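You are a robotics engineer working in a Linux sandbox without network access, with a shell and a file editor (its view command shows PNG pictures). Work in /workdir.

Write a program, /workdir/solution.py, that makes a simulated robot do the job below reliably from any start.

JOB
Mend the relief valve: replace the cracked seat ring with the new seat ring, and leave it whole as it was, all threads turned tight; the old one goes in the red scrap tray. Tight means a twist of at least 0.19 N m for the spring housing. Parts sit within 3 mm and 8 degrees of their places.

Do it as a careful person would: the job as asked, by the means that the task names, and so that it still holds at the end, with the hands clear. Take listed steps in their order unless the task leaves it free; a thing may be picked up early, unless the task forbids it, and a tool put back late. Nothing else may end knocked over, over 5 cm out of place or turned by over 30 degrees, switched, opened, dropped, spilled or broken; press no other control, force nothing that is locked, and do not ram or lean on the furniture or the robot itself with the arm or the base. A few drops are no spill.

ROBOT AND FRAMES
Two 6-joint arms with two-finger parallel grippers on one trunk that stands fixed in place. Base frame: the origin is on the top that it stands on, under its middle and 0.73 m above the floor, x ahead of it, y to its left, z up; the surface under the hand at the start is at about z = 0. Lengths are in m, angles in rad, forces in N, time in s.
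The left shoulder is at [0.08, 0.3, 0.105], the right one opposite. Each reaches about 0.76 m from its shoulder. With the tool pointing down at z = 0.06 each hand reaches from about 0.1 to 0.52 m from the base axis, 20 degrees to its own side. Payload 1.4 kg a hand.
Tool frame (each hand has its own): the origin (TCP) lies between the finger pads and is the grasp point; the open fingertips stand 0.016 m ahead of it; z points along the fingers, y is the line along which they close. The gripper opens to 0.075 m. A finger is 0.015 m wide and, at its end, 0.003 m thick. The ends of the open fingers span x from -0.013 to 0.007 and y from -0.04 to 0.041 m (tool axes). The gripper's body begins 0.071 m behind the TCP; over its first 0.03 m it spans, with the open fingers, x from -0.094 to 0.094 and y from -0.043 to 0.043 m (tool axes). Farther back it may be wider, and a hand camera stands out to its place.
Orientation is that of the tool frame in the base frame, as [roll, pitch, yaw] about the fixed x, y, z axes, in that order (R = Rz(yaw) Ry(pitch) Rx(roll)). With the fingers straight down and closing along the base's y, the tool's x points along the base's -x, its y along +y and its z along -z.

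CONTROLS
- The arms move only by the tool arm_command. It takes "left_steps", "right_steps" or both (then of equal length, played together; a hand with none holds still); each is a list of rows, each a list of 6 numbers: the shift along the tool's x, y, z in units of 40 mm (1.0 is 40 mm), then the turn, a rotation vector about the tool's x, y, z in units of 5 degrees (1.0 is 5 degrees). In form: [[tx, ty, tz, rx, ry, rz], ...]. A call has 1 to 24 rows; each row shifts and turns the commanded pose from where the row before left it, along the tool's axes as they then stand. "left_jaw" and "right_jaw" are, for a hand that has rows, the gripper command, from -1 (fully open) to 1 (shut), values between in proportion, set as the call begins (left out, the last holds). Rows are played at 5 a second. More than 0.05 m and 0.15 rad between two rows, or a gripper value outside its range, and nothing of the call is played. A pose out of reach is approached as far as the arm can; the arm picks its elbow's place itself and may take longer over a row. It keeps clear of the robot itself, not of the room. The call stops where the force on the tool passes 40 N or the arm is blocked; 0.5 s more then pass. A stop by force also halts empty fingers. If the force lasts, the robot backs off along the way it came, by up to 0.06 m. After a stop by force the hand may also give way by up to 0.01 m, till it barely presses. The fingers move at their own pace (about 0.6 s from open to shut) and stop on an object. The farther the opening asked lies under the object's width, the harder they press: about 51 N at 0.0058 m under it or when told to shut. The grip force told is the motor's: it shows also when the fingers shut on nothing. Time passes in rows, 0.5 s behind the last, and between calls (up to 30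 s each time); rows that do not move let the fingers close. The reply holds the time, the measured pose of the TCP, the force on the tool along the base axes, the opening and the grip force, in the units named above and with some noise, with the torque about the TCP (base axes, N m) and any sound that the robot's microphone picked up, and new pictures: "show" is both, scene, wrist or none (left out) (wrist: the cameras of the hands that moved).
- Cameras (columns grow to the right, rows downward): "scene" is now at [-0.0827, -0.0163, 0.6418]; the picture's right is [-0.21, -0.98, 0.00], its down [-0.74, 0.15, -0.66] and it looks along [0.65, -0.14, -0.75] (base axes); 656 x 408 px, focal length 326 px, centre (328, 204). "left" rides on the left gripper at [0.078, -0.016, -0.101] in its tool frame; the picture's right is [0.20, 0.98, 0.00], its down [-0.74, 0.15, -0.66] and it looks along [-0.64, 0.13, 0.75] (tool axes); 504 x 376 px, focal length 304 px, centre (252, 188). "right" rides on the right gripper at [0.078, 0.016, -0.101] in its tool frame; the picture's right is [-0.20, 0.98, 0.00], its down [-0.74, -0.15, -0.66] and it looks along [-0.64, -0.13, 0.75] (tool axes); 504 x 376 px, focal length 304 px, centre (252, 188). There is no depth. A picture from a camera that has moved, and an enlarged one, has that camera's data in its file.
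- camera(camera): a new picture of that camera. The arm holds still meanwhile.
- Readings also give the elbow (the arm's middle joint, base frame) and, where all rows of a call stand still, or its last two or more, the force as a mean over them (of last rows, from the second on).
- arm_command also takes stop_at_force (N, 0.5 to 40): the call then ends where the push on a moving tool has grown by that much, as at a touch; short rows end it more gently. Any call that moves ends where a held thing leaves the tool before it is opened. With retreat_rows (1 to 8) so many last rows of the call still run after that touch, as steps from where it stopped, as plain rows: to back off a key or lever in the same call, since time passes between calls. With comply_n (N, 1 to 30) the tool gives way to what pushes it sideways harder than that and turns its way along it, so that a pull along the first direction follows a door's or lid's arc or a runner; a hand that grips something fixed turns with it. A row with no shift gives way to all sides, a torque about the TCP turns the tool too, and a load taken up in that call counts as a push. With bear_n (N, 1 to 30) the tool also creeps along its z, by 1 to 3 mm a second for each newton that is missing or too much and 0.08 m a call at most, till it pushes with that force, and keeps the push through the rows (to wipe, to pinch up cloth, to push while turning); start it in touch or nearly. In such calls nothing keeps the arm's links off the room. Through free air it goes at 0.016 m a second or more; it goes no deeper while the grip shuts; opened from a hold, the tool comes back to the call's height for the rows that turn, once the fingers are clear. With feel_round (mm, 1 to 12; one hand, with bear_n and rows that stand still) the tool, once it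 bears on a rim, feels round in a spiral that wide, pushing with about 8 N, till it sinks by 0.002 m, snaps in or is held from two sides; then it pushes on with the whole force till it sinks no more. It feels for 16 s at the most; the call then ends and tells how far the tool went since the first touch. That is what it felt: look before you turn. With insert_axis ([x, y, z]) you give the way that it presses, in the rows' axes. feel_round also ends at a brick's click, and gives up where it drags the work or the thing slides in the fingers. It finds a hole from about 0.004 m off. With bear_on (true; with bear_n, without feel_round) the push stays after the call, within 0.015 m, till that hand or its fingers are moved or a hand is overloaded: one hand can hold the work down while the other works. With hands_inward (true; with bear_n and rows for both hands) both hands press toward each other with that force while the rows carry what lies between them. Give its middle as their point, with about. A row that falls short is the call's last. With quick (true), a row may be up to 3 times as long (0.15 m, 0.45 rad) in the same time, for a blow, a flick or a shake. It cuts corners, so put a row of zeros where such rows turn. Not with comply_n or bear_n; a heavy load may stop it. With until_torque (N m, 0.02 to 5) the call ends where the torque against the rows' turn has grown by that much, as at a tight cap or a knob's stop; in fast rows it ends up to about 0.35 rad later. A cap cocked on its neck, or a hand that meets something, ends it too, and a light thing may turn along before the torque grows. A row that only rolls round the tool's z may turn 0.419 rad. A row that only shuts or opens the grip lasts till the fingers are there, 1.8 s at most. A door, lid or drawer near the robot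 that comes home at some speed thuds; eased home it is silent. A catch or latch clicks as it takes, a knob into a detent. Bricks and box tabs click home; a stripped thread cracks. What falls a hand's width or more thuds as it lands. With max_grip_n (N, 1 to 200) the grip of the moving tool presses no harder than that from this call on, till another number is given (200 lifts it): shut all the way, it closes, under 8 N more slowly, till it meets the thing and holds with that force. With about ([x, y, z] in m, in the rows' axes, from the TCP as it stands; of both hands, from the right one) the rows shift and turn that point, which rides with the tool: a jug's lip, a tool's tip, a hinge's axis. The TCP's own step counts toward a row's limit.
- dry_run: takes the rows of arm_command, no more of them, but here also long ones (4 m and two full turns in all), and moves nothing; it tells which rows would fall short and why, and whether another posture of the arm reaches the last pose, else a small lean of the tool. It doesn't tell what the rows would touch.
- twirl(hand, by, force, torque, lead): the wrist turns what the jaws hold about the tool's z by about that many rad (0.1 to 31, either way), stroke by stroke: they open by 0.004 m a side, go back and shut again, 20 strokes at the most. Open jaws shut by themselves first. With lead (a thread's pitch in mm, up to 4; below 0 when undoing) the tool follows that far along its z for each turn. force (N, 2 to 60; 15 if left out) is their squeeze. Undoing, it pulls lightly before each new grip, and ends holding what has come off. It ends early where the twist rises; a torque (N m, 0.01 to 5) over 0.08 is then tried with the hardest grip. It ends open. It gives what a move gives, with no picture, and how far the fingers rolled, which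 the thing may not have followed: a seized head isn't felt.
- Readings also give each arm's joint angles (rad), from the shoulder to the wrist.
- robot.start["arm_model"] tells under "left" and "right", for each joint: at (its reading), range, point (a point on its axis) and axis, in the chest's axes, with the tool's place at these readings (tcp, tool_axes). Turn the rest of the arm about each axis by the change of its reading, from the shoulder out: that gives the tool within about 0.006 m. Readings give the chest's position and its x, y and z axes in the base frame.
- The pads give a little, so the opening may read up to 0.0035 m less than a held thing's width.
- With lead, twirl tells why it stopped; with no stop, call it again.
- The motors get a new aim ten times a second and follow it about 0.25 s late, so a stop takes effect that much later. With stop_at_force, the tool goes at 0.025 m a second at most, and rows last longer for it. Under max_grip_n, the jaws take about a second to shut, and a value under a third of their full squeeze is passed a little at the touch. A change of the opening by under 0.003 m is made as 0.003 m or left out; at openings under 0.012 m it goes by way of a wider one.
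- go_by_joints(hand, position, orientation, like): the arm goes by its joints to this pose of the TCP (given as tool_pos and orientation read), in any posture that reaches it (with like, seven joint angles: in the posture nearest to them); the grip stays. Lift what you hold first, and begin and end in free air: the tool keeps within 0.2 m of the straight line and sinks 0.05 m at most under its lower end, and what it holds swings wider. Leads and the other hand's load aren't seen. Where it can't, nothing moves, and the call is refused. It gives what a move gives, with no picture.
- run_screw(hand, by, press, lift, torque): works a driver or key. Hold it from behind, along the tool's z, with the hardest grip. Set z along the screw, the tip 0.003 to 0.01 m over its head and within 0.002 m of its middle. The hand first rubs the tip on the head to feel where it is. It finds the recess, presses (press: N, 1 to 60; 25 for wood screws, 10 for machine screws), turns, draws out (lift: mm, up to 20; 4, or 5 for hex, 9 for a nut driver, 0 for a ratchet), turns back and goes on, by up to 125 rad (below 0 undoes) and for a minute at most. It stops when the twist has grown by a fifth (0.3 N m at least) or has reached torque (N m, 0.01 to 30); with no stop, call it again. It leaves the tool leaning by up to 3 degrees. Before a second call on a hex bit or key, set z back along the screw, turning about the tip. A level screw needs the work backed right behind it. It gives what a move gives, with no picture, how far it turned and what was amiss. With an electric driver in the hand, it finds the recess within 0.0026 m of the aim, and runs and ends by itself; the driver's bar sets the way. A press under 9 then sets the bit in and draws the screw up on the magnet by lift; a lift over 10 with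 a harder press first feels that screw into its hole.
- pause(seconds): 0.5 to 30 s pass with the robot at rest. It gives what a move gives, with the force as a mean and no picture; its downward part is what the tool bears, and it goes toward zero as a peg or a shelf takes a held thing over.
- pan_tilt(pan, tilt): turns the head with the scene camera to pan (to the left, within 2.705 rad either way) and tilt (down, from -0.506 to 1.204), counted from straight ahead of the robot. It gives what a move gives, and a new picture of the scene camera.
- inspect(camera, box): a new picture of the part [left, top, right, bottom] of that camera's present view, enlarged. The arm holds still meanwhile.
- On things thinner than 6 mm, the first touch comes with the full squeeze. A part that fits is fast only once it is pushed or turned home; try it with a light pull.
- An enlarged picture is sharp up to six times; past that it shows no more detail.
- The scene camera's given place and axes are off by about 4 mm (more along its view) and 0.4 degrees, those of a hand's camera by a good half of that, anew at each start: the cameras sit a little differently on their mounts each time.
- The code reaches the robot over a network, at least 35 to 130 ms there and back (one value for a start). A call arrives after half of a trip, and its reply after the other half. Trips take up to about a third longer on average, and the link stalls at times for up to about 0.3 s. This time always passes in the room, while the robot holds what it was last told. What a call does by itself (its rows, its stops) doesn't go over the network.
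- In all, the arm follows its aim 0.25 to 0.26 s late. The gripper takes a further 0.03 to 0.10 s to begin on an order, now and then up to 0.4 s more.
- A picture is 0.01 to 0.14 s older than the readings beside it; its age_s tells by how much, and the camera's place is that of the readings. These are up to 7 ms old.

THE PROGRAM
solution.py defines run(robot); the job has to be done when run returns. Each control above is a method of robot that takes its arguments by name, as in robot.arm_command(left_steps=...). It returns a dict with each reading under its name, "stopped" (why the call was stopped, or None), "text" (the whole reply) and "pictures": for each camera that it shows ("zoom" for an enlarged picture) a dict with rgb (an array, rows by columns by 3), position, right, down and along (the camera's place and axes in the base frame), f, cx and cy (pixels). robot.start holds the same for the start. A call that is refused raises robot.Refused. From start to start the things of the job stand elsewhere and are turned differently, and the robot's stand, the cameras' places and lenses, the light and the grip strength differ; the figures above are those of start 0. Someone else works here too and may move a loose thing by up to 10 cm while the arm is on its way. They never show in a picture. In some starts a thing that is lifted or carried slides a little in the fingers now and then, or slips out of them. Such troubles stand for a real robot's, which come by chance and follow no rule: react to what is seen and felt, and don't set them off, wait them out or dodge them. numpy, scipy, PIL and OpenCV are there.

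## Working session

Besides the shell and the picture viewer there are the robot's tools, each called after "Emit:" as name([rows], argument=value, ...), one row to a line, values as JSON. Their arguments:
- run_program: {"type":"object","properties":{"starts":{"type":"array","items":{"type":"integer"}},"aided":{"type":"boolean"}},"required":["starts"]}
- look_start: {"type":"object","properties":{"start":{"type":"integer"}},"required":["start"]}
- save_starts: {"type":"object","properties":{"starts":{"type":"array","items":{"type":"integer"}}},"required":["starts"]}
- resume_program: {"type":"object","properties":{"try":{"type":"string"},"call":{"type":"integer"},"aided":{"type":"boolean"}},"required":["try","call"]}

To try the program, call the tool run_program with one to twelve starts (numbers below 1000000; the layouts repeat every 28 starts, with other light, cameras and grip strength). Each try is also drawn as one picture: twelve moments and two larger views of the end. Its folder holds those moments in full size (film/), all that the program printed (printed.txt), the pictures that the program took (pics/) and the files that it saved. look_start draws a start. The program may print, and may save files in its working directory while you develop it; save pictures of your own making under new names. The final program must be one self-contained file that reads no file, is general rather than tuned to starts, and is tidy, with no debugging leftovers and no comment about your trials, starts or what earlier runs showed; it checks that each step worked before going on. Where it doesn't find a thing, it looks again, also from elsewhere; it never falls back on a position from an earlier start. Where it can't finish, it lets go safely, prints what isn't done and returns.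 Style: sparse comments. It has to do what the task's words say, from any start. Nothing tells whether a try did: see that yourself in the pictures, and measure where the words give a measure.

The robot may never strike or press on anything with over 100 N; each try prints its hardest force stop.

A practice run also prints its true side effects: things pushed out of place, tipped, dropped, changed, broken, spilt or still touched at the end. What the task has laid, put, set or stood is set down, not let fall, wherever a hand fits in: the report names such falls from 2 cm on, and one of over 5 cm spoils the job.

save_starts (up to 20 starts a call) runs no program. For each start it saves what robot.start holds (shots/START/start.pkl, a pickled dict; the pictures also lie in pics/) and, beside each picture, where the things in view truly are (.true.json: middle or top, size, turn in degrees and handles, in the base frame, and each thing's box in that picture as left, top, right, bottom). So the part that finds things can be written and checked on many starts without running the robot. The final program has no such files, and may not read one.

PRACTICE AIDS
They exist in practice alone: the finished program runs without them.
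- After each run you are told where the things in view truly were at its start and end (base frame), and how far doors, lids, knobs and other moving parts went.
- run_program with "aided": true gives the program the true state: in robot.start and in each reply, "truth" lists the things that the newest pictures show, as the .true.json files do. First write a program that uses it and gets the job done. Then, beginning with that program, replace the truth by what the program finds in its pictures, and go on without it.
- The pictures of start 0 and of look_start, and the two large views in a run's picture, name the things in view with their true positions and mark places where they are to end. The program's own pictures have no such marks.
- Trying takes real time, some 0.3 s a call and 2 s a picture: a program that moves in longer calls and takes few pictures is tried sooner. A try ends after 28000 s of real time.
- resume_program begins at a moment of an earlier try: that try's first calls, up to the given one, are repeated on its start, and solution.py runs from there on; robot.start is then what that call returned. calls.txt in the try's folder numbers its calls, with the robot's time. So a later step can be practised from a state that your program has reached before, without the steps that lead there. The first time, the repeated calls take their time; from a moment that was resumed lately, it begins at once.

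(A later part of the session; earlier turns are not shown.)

View /workdir/tmp/m.png

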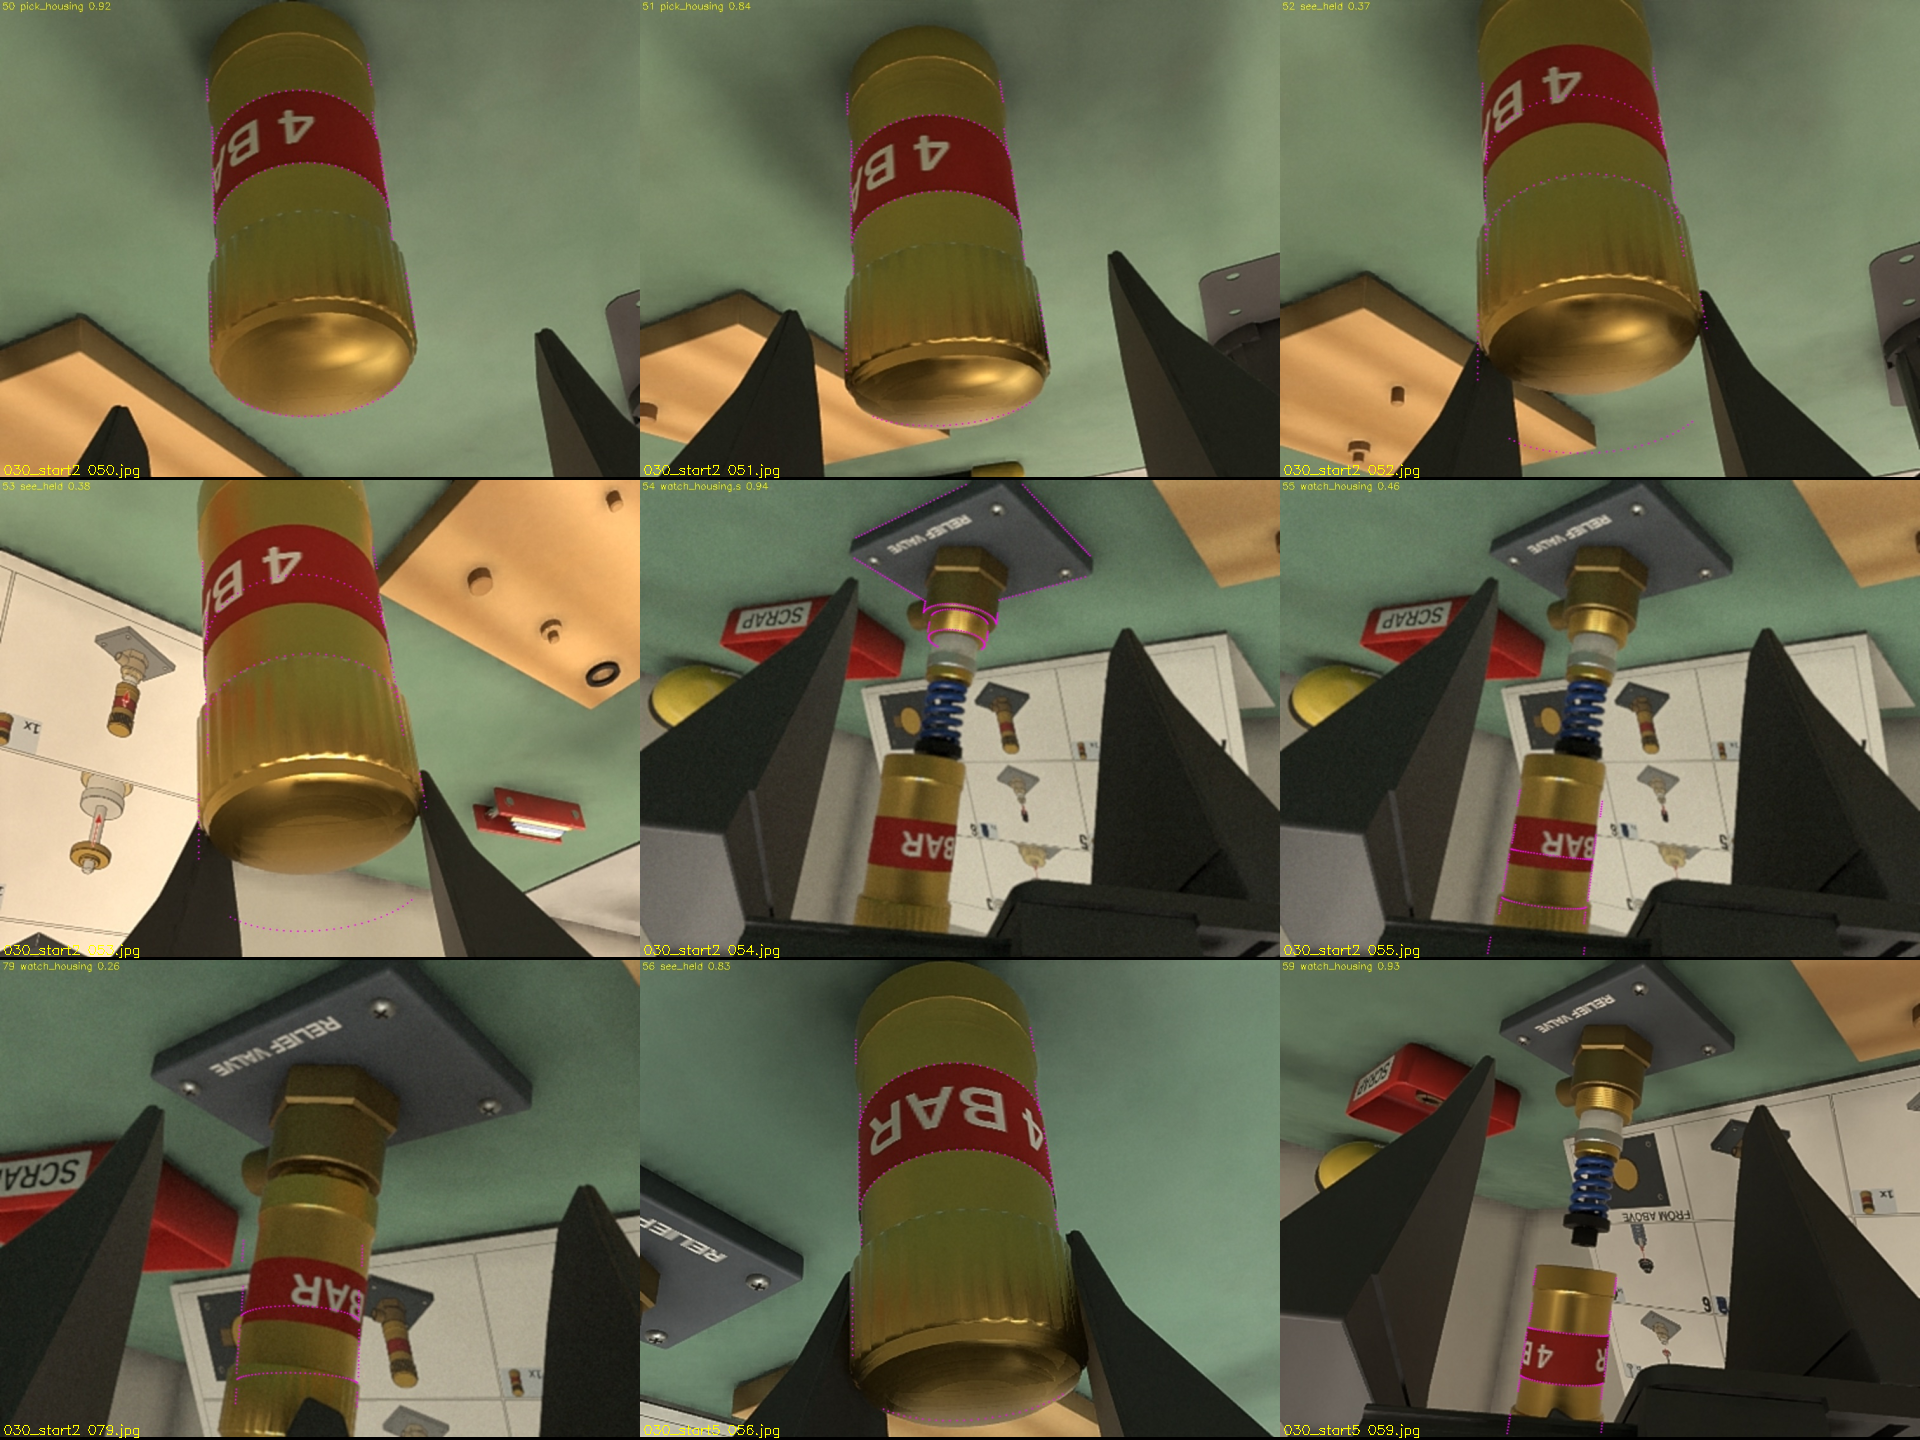

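```bash
cd /workdir; wc -l motion.py vision.py job.py harness.py; cat motion.py
```

```text
  218 motion.py
  369 vision.py
  491 job.py
   69 harness.py
 1147 total
import numpy as np
import cv2
from numpy.linalg import inv, norm
from scipy.ndimage import distance_transform_edt, gaussian_filter
from scipy.spatial import ConvexHull
from scipy.spatial.transform import Rotation

UP = np.array([0.0, 0.0, 1.0])


class Trouble(Exception):
    pass


def rot(v):
    return cv2.Rodrigues(np.asarray(v, float))[0]


def frame(p, R=np.eye(3)):
    T = np.eye(4)
    T[:3, :3], T[:3, 3] = R, p
    return T


def apply(T, points):
    return np.asarray(points) @ T[:3, :3].T + T[:3, 3]


def twist(A, B):
    return np.r_[B[:3, 3] - A[:3, 3], Rotation.from_matrix(B[:3, :3] @ A[:3, :3].T).as_rotvec()]


def nudged(T, step):
    step = np.r_[step, np.zeros(6 - len(step))]
    return frame(T[:3, 3] + step[:3], rot(step[3:]) @ T[:3, :3])


def raised(T, by):
    return nudged(T, by * UP)


def turned(T, angle, about):
    about = np.r_[about[:2], 0]
    return frame(about, rot(angle * UP)) @ frame(-about) @ T


def tool(point, heading, lean, at=(0, 0, 0)):
    """Tool pose that leans toward the heading and has its own point `at` on the given point."""
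    return frame(point, rot([0, 0, heading]) @ rot([0, -lean, 0]) @ np.diag([-1.0, 1.0, -1.0])) @ frame(-np.array(at))


class Arm:
    """Kinematics with a model of the readings' errors, and moves that allow for sag and friction."""
    JOINTS = [0, 1, 3, 4, 5, 6]
    STIFFNESS = np.array([80.0, 80.0, 80.0, 10.0, 10.0, 10.0])
    ROW_UNITS, RESOLUTION = np.repeat([0.04, np.radians(5)], 3), np.repeat([1e-4, np.radians(0.01)], 3)
    DRAG, REACH_DRAG = np.array([4.3, 2.0, 9.5, 9.0, 7.3, 5.7]) * 1e-3, np.eye(6)[1] * 0.027

    def __init__(self, robot, name):
        self.robot, self.name = robot, name
        model, chest = robot.start["arm_model"][name], np.array(robot.start["chest position"])
        self.zero, self.limits, self.points, self.axes = (
            np.array(model[k])[self.JOINTS] for k in ("at", "range", "point", "axis"))
        self.points = self.points + chest
        self.axes /= norm(self.axes, axis=1)[:, None]
        self.home = frame(model["tcp"] + chest, Rotation.from_matrix(np.transpose(model["tool_axes"])).as_matrix())
        self.base = self.points[0, :2]
        self.offsets, self.shift, self.load = np.zeros(6), np.zeros(3), 0.0
        self.read(robot.start)
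        self.aim = self.chain(self.q)[0]

    def read(self, reply):
        self.reply = reply
        R = Rotation.from_euler("xyz", reply[self.name + "_orientation"]).as_matrix()
        self.q = np.array(reply[self.name + "_joint angles"])[self.JOINTS]
        self.agree(frame(reply[self.name + "_tool_pos"], R))
        self.opening = reply[self.name + "_opening"]

    def agree(self, told):
        """Sharpens the joint angles with a reading of the tool's pose."""
        T, J = self.chain(self.q)
        weighted = J.T * np.repeat([100.0, 6.0], 3)
        self.q = self.q + np.linalg.solve(weighted @ J + np.eye(6), weighted @ twist(T, told))

    def chain(self, q):
        R, t, axes, points = np.eye(3), np.zeros(3), [], []
        for axis, point, angle in zip(self.axes, self.points, q - self.zero):
            axes.append(R @ axis)
            points.append(R @ point + t)
            R = R @ rot(axis * angle)
            t = points[-1] - R @ point
        T = frame(t, R) @ self.home
        return T, np.vstack([np.cross(axes, T[:3, 3] - points).T, np.transpose(axes)])

    def forward(self, q):
        T, J = self.chain(q + self.offsets)
        return frame(self.shift) @ T, J

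    @property
    def pose(self):
        return self.forward(self.q)[0]

    def solve(self, T, q=None):
        """Joint angles for a pose, and their distance from the nearest joint limit."""
        if q is None:
            q = self.zero + np.eye(6)[0] * self.axes[0, 2] * self.bearing(T[:3, 3])
        for _ in range(25):
            now, J = self.forward(q)
            miss = twist(now, T)
            if np.abs(miss).max() < 1e-5:
                return q, min((q - self.limits[:, 0]).min(), (self.limits[:, 1] - q).min())
            step = np.linalg.solve(J.T @ J + 1e-6 * np.eye(6), J.T @ miss)
            q = q + step * min(1.0, 0.5 / np.abs(step).max())
        return q, -1.0

    def bearing(self, p):
        return np.arctan2(p[1] - self.base[1], p[0] - self.base[0])

    def reachable(self, T):
        """The pose, leant outward as far as the arm needs to get there."""
        bearing = self.bearing(T[:3, 3])
        for lean in np.arange(8) * 0.08:
            leant = nudged(T, [0, 0, 0, lean * np.sin(bearing), -lean * np.cos(bearing), 0])
            if self.solve(leant)[1] > 0.04:
                break
        return leant

    def play(self, rows, jaw=None, **options):
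        if jaw is not None:
            options[self.name + "_jaw"] = float(np.clip(1 - jaw / 0.0375, -1, 1))
        for first in range(0, len(rows), 24):
            self.read(self.robot.arm_command(**{self.name + "_steps": rows[first:first + 24]}, **options))
            if self.reply["stopped"]:
                self.aim = self.chain(self.q)[0]
                return False
        return True

    def send(self, aims, **options):
        """Sets the motors' aim to one posture after another, in whole steps of the robot's resolution."""
        rows = []
        for T in (self.chain(aim)[0] for aim in aims):
            step = twist(self.aim, T)
            for left in range(int(max(norm(step[:3]) / 0.048, norm(step[3:]) / 0.148)) + 1, 0, -1):
                step = (twist(self.aim, T).reshape(2, 3) @ self.aim[:3, :3]).ravel() / left
                step = np.rint(step / self.RESOLUTION) * self.RESOLUTION
                self.aim = self.aim @ frame(step[:3], rot(step[3:]))
                rows.append((step / self.ROW_UNITS).round(6).tolist())
        return self.play(rows, **options)

    def lead(self, q, way):
        """How far the motors' aim has to lie past a posture to move each joint its way, or (0) to rest."""
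        lever = self.chain(q)[1][2]
        return self.load * lever / self.STIFFNESS + way * (self.DRAG + np.abs(lever[1]) * self.REACH_DRAG)

    def follow(self, path, **options):
        q, way, aims = self.q, np.zeros(6), []
        for posture in path:
            moving = np.abs(posture - q) > 7e-4
            way, q = np.where(moving, np.sign(posture - q), way), np.where(moving, posture, q)
            aims.append(q + self.lead(q, way))
        return self.send(aims, **options)

    def rest(self):
        self.follow([self.q])

    def route(self, goals, step, turn):
        """Postures through the goals; the way curves round the arm's base."""
        path, T = [self.q], self.pose
        for goal in goals:
            swing = self.bearing(goal[:3, 3]) - self.bearing(T[:3, 3])
            way, whole = twist(T, turned(goal, -swing, self.base)), twist(T, goal)
            n = int(max(norm(whole[:3]) / step, norm(whole[3:]) / turn)) + 1
            for s in np.arange(1, n + 1) / n:
                q, margin = self.solve(turned(nudged(T, way * s), swing * s, self.base), path[-1])
                if margin < -0.15:
                    raise Trouble(f"the {self.name} arm cannot reach where it has to go")
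                path.append(np.clip(q, self.limits[:, 0] + 0.015, self.limits[:, 1] - 0.015))
            T = goal
        return path[1:]

    def move(self, *goals, step=0.025, turn=0.1, **options):
        return self.follow(self.route(goals, step, turn), **options)

    def settle(self, goal, within=0.001):
        for _ in range(4):
            miss = twist(self.pose, goal)
            if norm(miss[:3]) < within and norm(miss[3:]) < 10 * within:
                break
            self.move(goal)

    def point_slopes(self, at):
        T, J = self.forward(self.q)
        return J[:3] + np.cross(J[3:].T, T[:3, :3] @ at).T

    def inch(self, at, target, within=0.0004):
        """Brings a point of the tool to a target with shoulder and wrist alone; friction holds the other joints."""
        joints, push, rest = [1, 3, 4], np.zeros(6), self.q
        for self.tries in range(14):
            slopes, turn = self.point_slopes(at)[:, joints], np.zeros(6)
            miss = target - apply(self.pose, at)
            need = np.linalg.solve(slopes, miss)
            turn[joints] = need * (np.abs(need) * norm(slopes, axis=0) > within * np.array([3, 1, 1]))
            if norm(miss[:2]) < within and abs(miss[2]) < 3 * within or not turn.any():
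                break
            before, way = self.q, np.sign(turn)
            rest = np.where(np.isin(range(6), joints), before, rest)
            if not self.send([rest + 0.8 * turn + self.lead(before, way) + push]):
                break
            push[joints] += 0.4 * (0.8 * turn - (self.q - before))[joints]

    def sink(self, at, depth, **options):
        """Lowers a point of the tool with the shoulder alone."""
        step = -np.eye(6)[1] * depth / self.point_slopes(at)[2, 1]
        rows = int(abs(depth) / 0.004) + 1
        return self.follow([self.q + step * (i + 1) / rows for i in range(rows)], **options)

    def jaws(self, opening, force=200):
        self.play([[0.0] * 6] * (6 if opening == 0 else 2), jaw=opening, max_grip_n=force)
```

```bash
cd /workdir; cat vision.py
```

```text
from motion import *

ANY, MAT, BRASS, RED, WHITE, DARK, BLUE = range(7)
CUES = np.array([[0, 0, 0], [-1, 1, 0], [0.3, 0.3, -0.7], [0.8, -0.8, 0], [0.5, -0.5, 0.6],
                 [-0.2, -0.2, -0.2], [-0.7, 0, 0.7]], np.float32)


class View:
    def __init__(self, picture):
        axes = np.column_stack([picture[k] for k in ("right", "down", "along")])
        self.pose = frame(picture["position"], Rotation.from_matrix(axes).as_matrix())
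        self.f, self.centre = picture["f"], np.array([picture["cx"], picture["cy"]]) - 0.5
        self.rgb = np.asarray(picture["rgb"], np.float32)
        self.size = np.array(self.rgb.shape[1::-1])

    @property
    def eye(self):
        return self.pose[:3, 3]

    def project(self, points):
        local = (points - self.eye) @ self.pose[:3, :3]
        return self.centre + self.f * local[..., :2] / np.maximum(local[..., 2:], 1e-3)

    def hit(self, pixels, z):
        xy = (np.asarray(pixels, float) - self.centre) / self.f
        rays = np.concatenate([xy, np.ones_like(xy[..., :1])], -1) @ self.pose[:3, :3].T
        return self.eye + rays * (z - self.eye[2]) / np.minimum(rays[..., 2:], -1e-3)

    def shows(self, pixels, margin=2):
        return ((pixels >= margin) & (pixels <= self.size - 1 - margin)).all(-1)


def hidden(points, eye, solids):
    """Which points a stack of coaxial cylinders (radius, low, high) hides from the eye."""
    out = np.zeros(len(points), bool)
    ray = eye - points
    for radius, low, high in solids:
        ends = (np.array([low + 2e-4, high - 2e-4]) - points[:, 2:]) / (ray[:, 2:] + 1e-9)
        first, last = np.clip(ends.min(1), 0, 1), np.clip(ends.max(1), 0, 1)
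        nearest = np.clip(-(points[:, :2] * ray[:, :2]).sum(1) / (ray[:, :2] ** 2).sum(1), first, last)
        gap = np.linalg.norm(points[:, :2] + nearest[:, None] * ray[:, :2], axis=1)
        out |= (last > first) & (gap < radius - 2e-4)
    return out


class Shape:
    """A turned part as seen: its edges as points, tangents, inward directions and colour cues."""

    def __init__(self, solids=(), walls=(), rims=(), lines=None):
        self.solids, self.walls, self.rims, self.lines = list(solids), list(walls), list(rims), lines

    def topped(self, other, z):
        return Shape(self.solids + [(r, a + z, b + z) for r, a, b in other.solids],
                     self.walls + [(r, a + z, b + z, cue) for r, a, b, cue in other.walls],
                     self.rims + [(r, a + z, *rest) for r, a, *rest in other.rims], self.lines)

    def edges(self, eye):
        parts = list(self.lines(eye)) if self.lines else []
        facing, distance = np.arctan2(eye[1], eye[0]), np.hypot(*eye[:2])
        for radius, low, high, cue in self.walls:
            for side in (-1, 1):
                angle = facing + side * np.arccos(min(radius / distance, 1.0))
                out = np.array([np.cos(angle), np.sin(angle), 0])
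                heights = np.linspace(low, high, int((high - low) / 0.0015) + 3)[1:-1, None]
                parts.append((radius * out + heights * UP, UP, -out, cue))
        for radius, z, inward, span, cue in self.rims:
            angles = facing + np.radians(np.linspace(*span, int(radius * (span[1] - span[0]) / 0.09) + 2))
            out = np.column_stack([np.cos(angles), np.sin(angles), 0 * angles])
            parts.append((radius * out + z * UP, np.cross(UP, out), inward[0] * out + inward[1] * UP, cue))
        points, tangents, inward = (np.vstack([np.broadcast_to(p[k], p[0].shape) for p in parts]) for k in range(3))
        cues = np.concatenate([np.full(len(p[0]), p[3]) for p in parts])
        self.tags = np.concatenate([np.full(len(p[0]), i) for i, p in enumerate(parts)])
        seen = ~hidden(points, eye, self.solids)
        self.tags = self.tags[seen]
        return points[seen], tangents[seen], inward[seen], cues[seen]


def plate_outline(eye):
    half, bevel = np.array([0.045, 0.06, 0.006]) - PLATE_BEVEL, PLATE_BEVEL
    for axis in (0, 1):
        for side in (-1, 1):
            out, along = side * np.eye(3)[axis], np.eye(3)[1 - axis]
            near = eye @ out > half[axis] + bevel
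            core = half[axis] * out + (0.006 + (-1 if near else 1) * half[2]) * UP
            normal = np.cross(along, eye - core)
            normal *= np.sign(normal @ (out - UP if near else out + UP)) / np.linalg.norm(normal)
            spots = np.linspace(-1, 1, 40)[:, None] * (half[1 - axis] - 0.003)
            yield core + bevel * normal + spots * along, along, normal, MAT


PLATE_BEVEL = 0.002
NEAR, ALL, FAR = (-75, 75), (-178, 178), (95, 265)
IN, OUT, ABOVE, BELOW = (-1, 0), (1, 0), (0, 1), (0, -1)


class Outline:
    """The edges of a shape at a pose, as one view should show them."""

    def __init__(self, view, shape, pose, blockers=()):
        inverse = np.linalg.inv(pose)
        points, tangents, inward, cues = shape.edges(apply(inverse, view.eye))
        points, tangents, inward = apply(pose, points), tangents @ pose[:3, :3].T, inward @ pose[:3, :3].T
        pixels = view.project(points)
        keep = view.shows(pixels)
        for blocker in blockers:
            keep &= ~blocker(points, view.eye)
        points, tangents, inward, self.cues, self.pixels = (a[keep] for a in (points, tangents, inward, cues, pixels))
        self.tags, self.points = shape.tags[keep], points
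        slopes = np.stack([view.project(points + 1e-5 * e) - self.pixels for e in np.eye(3)], -1) / 1e-5
        along = np.einsum("nij,nj->ni", slopes, tangents)
        self.along = along / (np.linalg.norm(along, axis=1, keepdims=True) + 1e-9)
        across = self.along[:, ::-1] * [1, -1]
        self.across = across * np.where(np.einsum("ni,nij,nj->n", across, slopes, inward) < 0, -1, 1)[:, None]
        lever = points - pose[:3, 3]
        self.shift, self.slide = (np.hstack([g, np.cross(lever, g)]) for g in (
            np.einsum("ni,nij->nj", d, slopes) for d in (self.across, self.along)))
        self.view = view

    def response(self, cell, reach, width):
        """Edge strength on a small grid round each point; the first axis runs across the edge."""
        rgb = cv2.GaussianBlur(self.view.rgb, (0, 0), max(0.6 * cell, 0.7))
        a, b = np.arange(-reach - 1, reach + 2) * cell, np.arange(-width, width + 1) * cell
        at = (self.pixels[:, None, None] + a[:, None, None] * self.across[:, None, None]
              + b[:, None] * self.along[:, None, None]).astype(np.float32)
        flat = at.reshape(len(at), -1, 2)
        patch = cv2.remap(rgb, flat, None, cv2.INTER_LINEAR, borderMode=cv2.BORDER_REPLICATE).reshape(*at.shape[:3], 3)
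        step = (patch[:, 2:] - patch[:, :-2]) * (110 / self.view.rgb.mean())
        signed = np.maximum(np.einsum("nabc,nc->nab", step, CUES[self.cues]), 0)
        return np.where((self.cues == ANY)[:, None, None], 0.4 * np.linalg.norm(step, axis=-1), signed)


def search(view, shape, pose, spread, blockers=()):
    """Rough pose, from random trials within the spread (a matrix of twists, one a column)."""
    rng = np.random.default_rng(0)
    for scale in (1.0, 0.35):
        outline = Outline(view, shape, pose, blockers)
        if len(outline.cues) < 12:
            break
        shift, slide = outline.shift @ spread * scale, outline.slide @ spread * scale
        cell = max(np.median(np.sqrt((shift ** 2 + slide ** 2).sum(1))) * 2.4 / 22, 0.8)
        strength = outline.response(cell, 22, 22)
        strength = strength / (strength + 12) * np.where(outline.cues == ANY, 0.4, 1.0)[:, None, None]
        index = np.arange(len(shift))[:, None]
        trials = rng.normal(size=(spread.shape[1], 4000))
        for blur, jitter in ((1.6, 0.25), (1.2, 0.15), (0.8, 0.08), (0.5, 0.04), (0.5, 0)):
            field = gaussian_filter(strength, (0, blur, 0))
            a, b = (np.clip(np.rint(g @ trials / cell).astype(int) + 22, 0, 44) for g in (shift, slide))
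            score = field[index, a, b].mean(0) - 0.003 * (trials ** 2).sum(0)
            best = trials[:, np.argsort(-score)[:40]]
            trials = np.hstack([best, np.repeat(best, 40, 1) + jitter * rng.normal(size=(len(best), 1600))])
        pose = nudged(pose, spread @ best[:, 0] * scale)
    return pose


def refine(views, shape, pose, prior, spread, blockers=()):
    """Pose fitted to the nearest edges, and the share of the outline that lies on one."""
    unspread = np.linalg.pinv(spread)
    for widths in ((2.5, 1.8), (1.5, 1.0), (1.0, 0.8, 0.8)):
        outlines = [o for o in (Outline(v, shape, pose, blockers) for v in views) if len(o.cues)]
        if sum(len(o.cues) for o in outlines) < 12:
            return pose, 0.0, None
        strength = np.vstack([o.response(1.0, 8, 1).mean(2) for o in outlines])
        shift = np.vstack([o.shift for o in outlines]) @ spread
        before, peak, after = strength[:, :-2], strength[:, 1:-1], strength[:, 2:]
        spots = np.arange(-7, 8) + np.clip(0.5 * (after - before) / np.maximum(2 * peak - before - after, 1e-6), -0.5, 0.5)
        worth = (peak > before) * (peak >= after) * peak ** 2 / (peak ** 2 + 25)
        strayed = unspread @ twist(prior, pose)
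        step = np.zeros(spread.shape[1])
        for width in widths:
            for _ in range(3):
                pull = worth * np.exp(-0.5 * ((spots - (shift @ step)[:, None]) / width) ** 2)
                weight = pull.sum(1) / (pull.sum(1) + 0.15)
                goal = (pull * spots).sum(1) / (pull.sum(1) + 1e-9)
                pulled = shift.T * weight / 2.0 ** 2
                step = np.linalg.solve(pulled @ shift + np.eye(len(step)), pulled @ goal - strayed)
        pose = nudged(pose, spread @ step)
    refine.last = outlines, weight, goal - shift @ step, pull.sum(1)
    edges = np.vstack([o.shift for o in outlines])
    return pose, float((pull.sum(1) > 0.2).mean()), (edges.T * weight / 2.0 ** 2) @ edges


def loose(shift, tilt=0.0, turn=0.0):
    sizes = np.r_[np.broadcast_to(shift, 3), tilt, tilt, turn]
    return np.diag(sizes)[:, sizes > 0]


def fit(views, shape, pose, spread, blockers=()):
    return refine(views, shape, search(views[0], shape, pose, spread, blockers), pose, spread, blockers)


def ring_shape(cue):
    return Shape(solids=[(0.0124, 0, 0.0115)], walls=[(0.0125, 0.001, 0.011, cue)],
                 rims=[(0.0125, 0.0005, ABOVE, NEAR, cue), (0.0123, 0.0116, IN, FAR, cue), (0.0072, 0.012, OUT, ALL, ANY)])


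BODY = Shape(solids=[(0.0212, 0.012, 0.049)], walls=[(0.0213, 0.040, 0.049, BRASS)], lines=plate_outline)
BOSS = BODY.topped(Shape(solids=[(0.016, 0.05, 0.062)], walls=[(0.01696, 0.052, 0.060, ANY)],
                         rims=[(0.02144, 0.04927, ABOVE, NEAR, ANY), (0.01665, 0.05, ABOVE, NEAR, ANY),
                               (0.01613, 0.062, IN, ALL, ANY)]), 0)
HOUSING = Shape(solids=[(0.0212, 0, 0.012), (0.0203, 0.012, 0.067), (0.022, 0.067, 0.087)],
                walls=[(0.0213, 0.001, 0.011, BRASS), (0.0204, 0.018, 0.029, BRASS), (0.0207, 0.032, 0.051, RED),
                       (0.0204, 0.054, 0.061, BRASS), (0.0222, 0.069, 0.086, BRASS)],
                rims=[(0.0207, 0.0306, ABOVE, NEAR, RED), (0.0207, 0.0524, BELOW, NEAR, RED),
                      (0.020, 0.0913, IN, (115, 245), BRASS)])
STACK = Shape(solids=[(0.0139, 0, 0.0064), (0.0128, 0.007, 0.0124), (0.011, 0.013, 0.048), (0.0128, 0.048, 0.054),
                      (0.0066, 0.054, 0.0625)],
              walls=[(0.014, 0.0005, 0.006, ANY), (0.0129, 0.0075, 0.012, BRASS), (0.0129, 0.048, 0.054, DARK),
                     (0.00675, 0.054, 0.0625, DARK)],
              rims=[(0.014, -0.0002, ABOVE, NEAR, ANY), (0.014, 0.0064, BELOW, NEAR, ANY),
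                    (0.0129, 0.00704, ABOVE, NEAR, BRASS), (0.0129, 0.0124, BELOW, NEAR, ANY)])
NEW_RING, OLD_RING = ring_shape(WHITE), ring_shape(ANY)
SHOULDER, SEAT, SEAT_TOP, THREAD_START = 0.05, 0.062, 0.074, 0.056
CLOSED = BODY.topped(HOUSING, SHOULDER)

FINGER_EDGES = np.array([[[5, 0, 15.7], [-4.8, 0, 15.2]], [[-5.5, 0, 14.8], [-13.5, 0, 6.5]],
                         [[5.6, 3, 15.5], [5.55, 5.5, 1.8]], [[5.55, 5.5, 1.8], [3.8, 8.5, -7.1]]]) / 1000


def finger_shape(opening):
    def lines(eye):
        for side in (-1, 1):
            for k, (a, b) in enumerate((FINGER_EDGES + [0, opening / 2, 0]) * [1, side, 1]):
                yield np.linspace(a, b, 14)[1:-1], b - a, np.array([0, side if k < 2 else -side, 0]), DARK
    return Shape(lines=lines)


FINGER_HULL = np.array([[5, 0, 16], [-5, 0, 15.5], [5.6, 3, 16], [-5, 3, 15.5], [14, 3, -62], [14, 25, -62],
                        [-55, 0, -40], [-55, 0, -62], [-30, 25, -62]]) / 1000


def convex_blocker(corners):
    planes = ConvexHull(corners).equations

    def blocks(points, eye):
        height, slope = points @ planes[:, :3].T + planes[:, 3], (eye - points) @ planes[:, :3].T + 1e-12
        cross = -height / slope
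        return np.where(slope < 0, cross, 0).max(1) < np.where(slope > 0, cross, 1).min(1)
    return blocks


def shape_blocker(shape, pose):
    return lambda points, eye: hidden(apply(inv(pose), points), apply(inv(pose), eye), shape.solids)


def around(pose, radius, low, high):
    return apply(pose, [[radius * np.cos(a), radius * np.sin(a), z] for a in np.arange(8) * np.pi / 4 for z in (low, high)])


def take(robot, camera, lens, points=None):
    """A picture, enlarged round the given points."""
    if points is None:
        return View(robot.camera(camera=camera)["pictures"][camera])
    pixels = lens.project(points)
    low, high = np.clip(pixels.min(0), 0, lens.size), np.clip(pixels.max(0), 0, lens.size)
    size = lens.size * max(((high - low) / lens.size).max(), 1 / 6)
    low = np.clip((low + high - size) / 2, 0, lens.size - size)
    high = low + size
    return View(robot.inspect(camera=camera, box=[int(v) for v in (*low, *high)])["pictures"]["zoom"])


class Hand(Arm):
    """An arm with its camera; each sight of the valve corrects the model of the arm."""

    def __init__(self, robot, name):
        super().__init__(robot, name)
        self.lens = View(robot.start["pictures"][name])
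        self.mount = self.camera = inv(self.pose) @ self.lens.pose
        self.doubt = np.diag(np.r_[[0.03] * 6, 0.005, 0.005, 0.002] ** 2)
        self.sighted = self.q

    def look(self, points=None):
        self.lens.pose = self.pose @ self.camera
        view = take(self.robot, self.name, self.lens, points)
        self.agree(view.pose @ inv(self.mount))
        view.pose = self.pose @ self.camera
        return view

    def fingers(self):
        hull = FINGER_HULL + [0, self.opening / 2, 0]
        return [convex_blocker(apply(self.pose, hull * [1, side, 1])) for side in (-1, 1)]

    def find_fingers(self):
        reach = self.opening / 2 + 0.015
        view = self.look(apply(self.pose, [[0.008, y, z] for y in (-reach, reach) for z in (-0.015, 0.028)]))
        seen, support, _ = fit([view], finger_shape(self.opening), self.pose, loose(0.003))
        if support > 0.6:
            self.camera = inv(seen) @ view.pose
        return support > 0.6

    def slopes(self, point):
        T, J = self.forward(self.q)
        return np.vstack([np.hstack([J[:3] + np.cross(J[3:].T, point - T[:3, 3]).T, np.eye(3)]), np.pad(J[3:], ((0, 0), (0, 3)))])

    def sight(self, view, shape, pose, blockers=()):
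        """Corrects the arm's model, and the view with it, from a thing whose pose is known."""
        drift = 0.002 + 0.004 * min(np.abs(self.q - self.sighted).max(), 1.0)
        doubt = self.doubt + np.diag(np.r_[[drift] * 6, [0.0005] * 3] ** 2)
        G = self.slopes(pose[:3, 3])
        seen, support, knowledge = fit([view], shape, pose, np.linalg.cholesky(G @ doubt @ G.T), [*self.fingers(), *blockers])
        if support < 0.55:
            return False
        true = pose @ inv(seen) @ self.pose
        H = self.slopes(true[:3, 3])
        for _ in range(3):
            step = doubt @ H.T @ np.linalg.solve(H @ doubt @ H.T, twist(self.pose, true))
            self.offsets, self.shift = self.offsets + step[:6], self.shift + step[6:]
        self.doubt, self.sighted = inv(inv(doubt) + G.T @ knowledge @ G), self.q
        view.pose = self.pose @ self.camera
        return True


class Bench:
    """One view of the table, sorted by colour and laid out flat."""
    CELL, CORNER = 0.002, np.array([-0.02, -0.62])
    PLACES = np.stack(np.mgrid[:360, :700], -1) * CELL + CORNER

    def __init__(self, view):
        self.view = view
        rgb = cv2.GaussianBlur(view.rgb, (0, 0), 0.8) + 6
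        green = (rgb[..., 1] > 1.07 * rgb[..., 0]) & (rgb[..., 1] > 1.04 * rgb[..., 2]) & (rgb[..., 1] > 50)
        tone = np.log(rgb / (np.median(rgb[green], 0) if green.mean() > 0.01 else rgb.mean() * np.array([0.9, 1.1, 0.92])))
        light = tone[..., 1]
        warm, cool = tone[..., 0] - light, tone[..., 2] - light
        self.mat = (np.abs(warm) < 0.075) & (np.abs(cool) < 0.09) & (light > -0.9) & (light < 0.35)
        self.red = (warm > 0.75) & (cool > -0.35)
        self.brass = (warm > 0.25) & (cool < -0.3)
        self.pale = (warm > 0.09) & (warm < 0.35) & (cool > -0.1) & (light > -0.1)
        self.brown = (warm > 0.35) & (warm < 0.8) & (cool > -0.3) & (light < -0.25)

    def flat(self, mask, z, nearer=0.0):
        toward = self.view.eye[:2] - self.PLACES
        places = self.PLACES + nearer * toward / (norm(toward, axis=-1, keepdims=True) + 1e-9)
        pixels = self.view.project(np.dstack([places, np.full(places.shape[:2], z)]))
        return cv2.remap(mask.astype(np.float32), pixels.astype(np.float32), None, cv2.INTER_LINEAR)

    def share(self, layer, inner, outer):
        n = int(outer / self.CELL)
        distance = np.hypot(*np.mgrid[-n:n + 1, -n:n + 1]) * self.CELL
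        kernel = ((distance >= inner) & (distance <= outer)).astype(np.float32)
        return cv2.filter2D(layer, -1, kernel / kernel.sum())

    def peaks(self, score, least, z):
        for _ in range(4):
            best = np.unravel_index(score.argmax(), score.shape)
            if score[best] < least:
                return
            yield frame([*self.PLACES[best], z])
            score = score * (norm(self.PLACES - self.PLACES[best], axis=-1) > 0.03)

    def housings(self, z):
        bands = [self.share(self.flat(mask, z + height, 0.02), 0, 0.008)
                 for mask, height in ((self.brass, 0.016), (self.red | self.pale, 0.041), (self.red, 0.041), (self.brass, 0.075))]
        return self.peaks(np.prod(bands, 0), 0.04, z)

    def rings(self, colour, z=0.0):
        ring, mat = self.flat(colour, z + 0.009), self.flat(self.mat, z + 0.006)
        score = self.share(ring, 0.006, 0.013) - self.share(ring, 0.02, 0.026)
        return self.peaks(score * self.share(mat, 0.02, 0.03), 0.1, z)

    def tray(self):
        red = self.flat(self.red, 0.035) * self.flat(self.red, 0.002)
        evidence = red - np.maximum(self.flat(self.mat, 0.035), self.flat(self.mat, 0.002))
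        grid, best = np.stack(np.mgrid[-42:43, -42:43], -1) * self.CELL, (0.25, None)
        for yaw in np.arange(18) * np.pi / 18:
            kernel = (np.abs(grid @ rot(yaw * UP)[:2, :2]) < [0.065, 0.05]).all(-1).astype(np.float32)
            score = cv2.filter2D(evidence, -1, kernel / kernel.sum())
            if score.max() > best[0]:
                best = score.max(), frame([*self.PLACES[score > score.max() - 0.005].mean(0), 0], rot(yaw * UP))
        return best[1]
```

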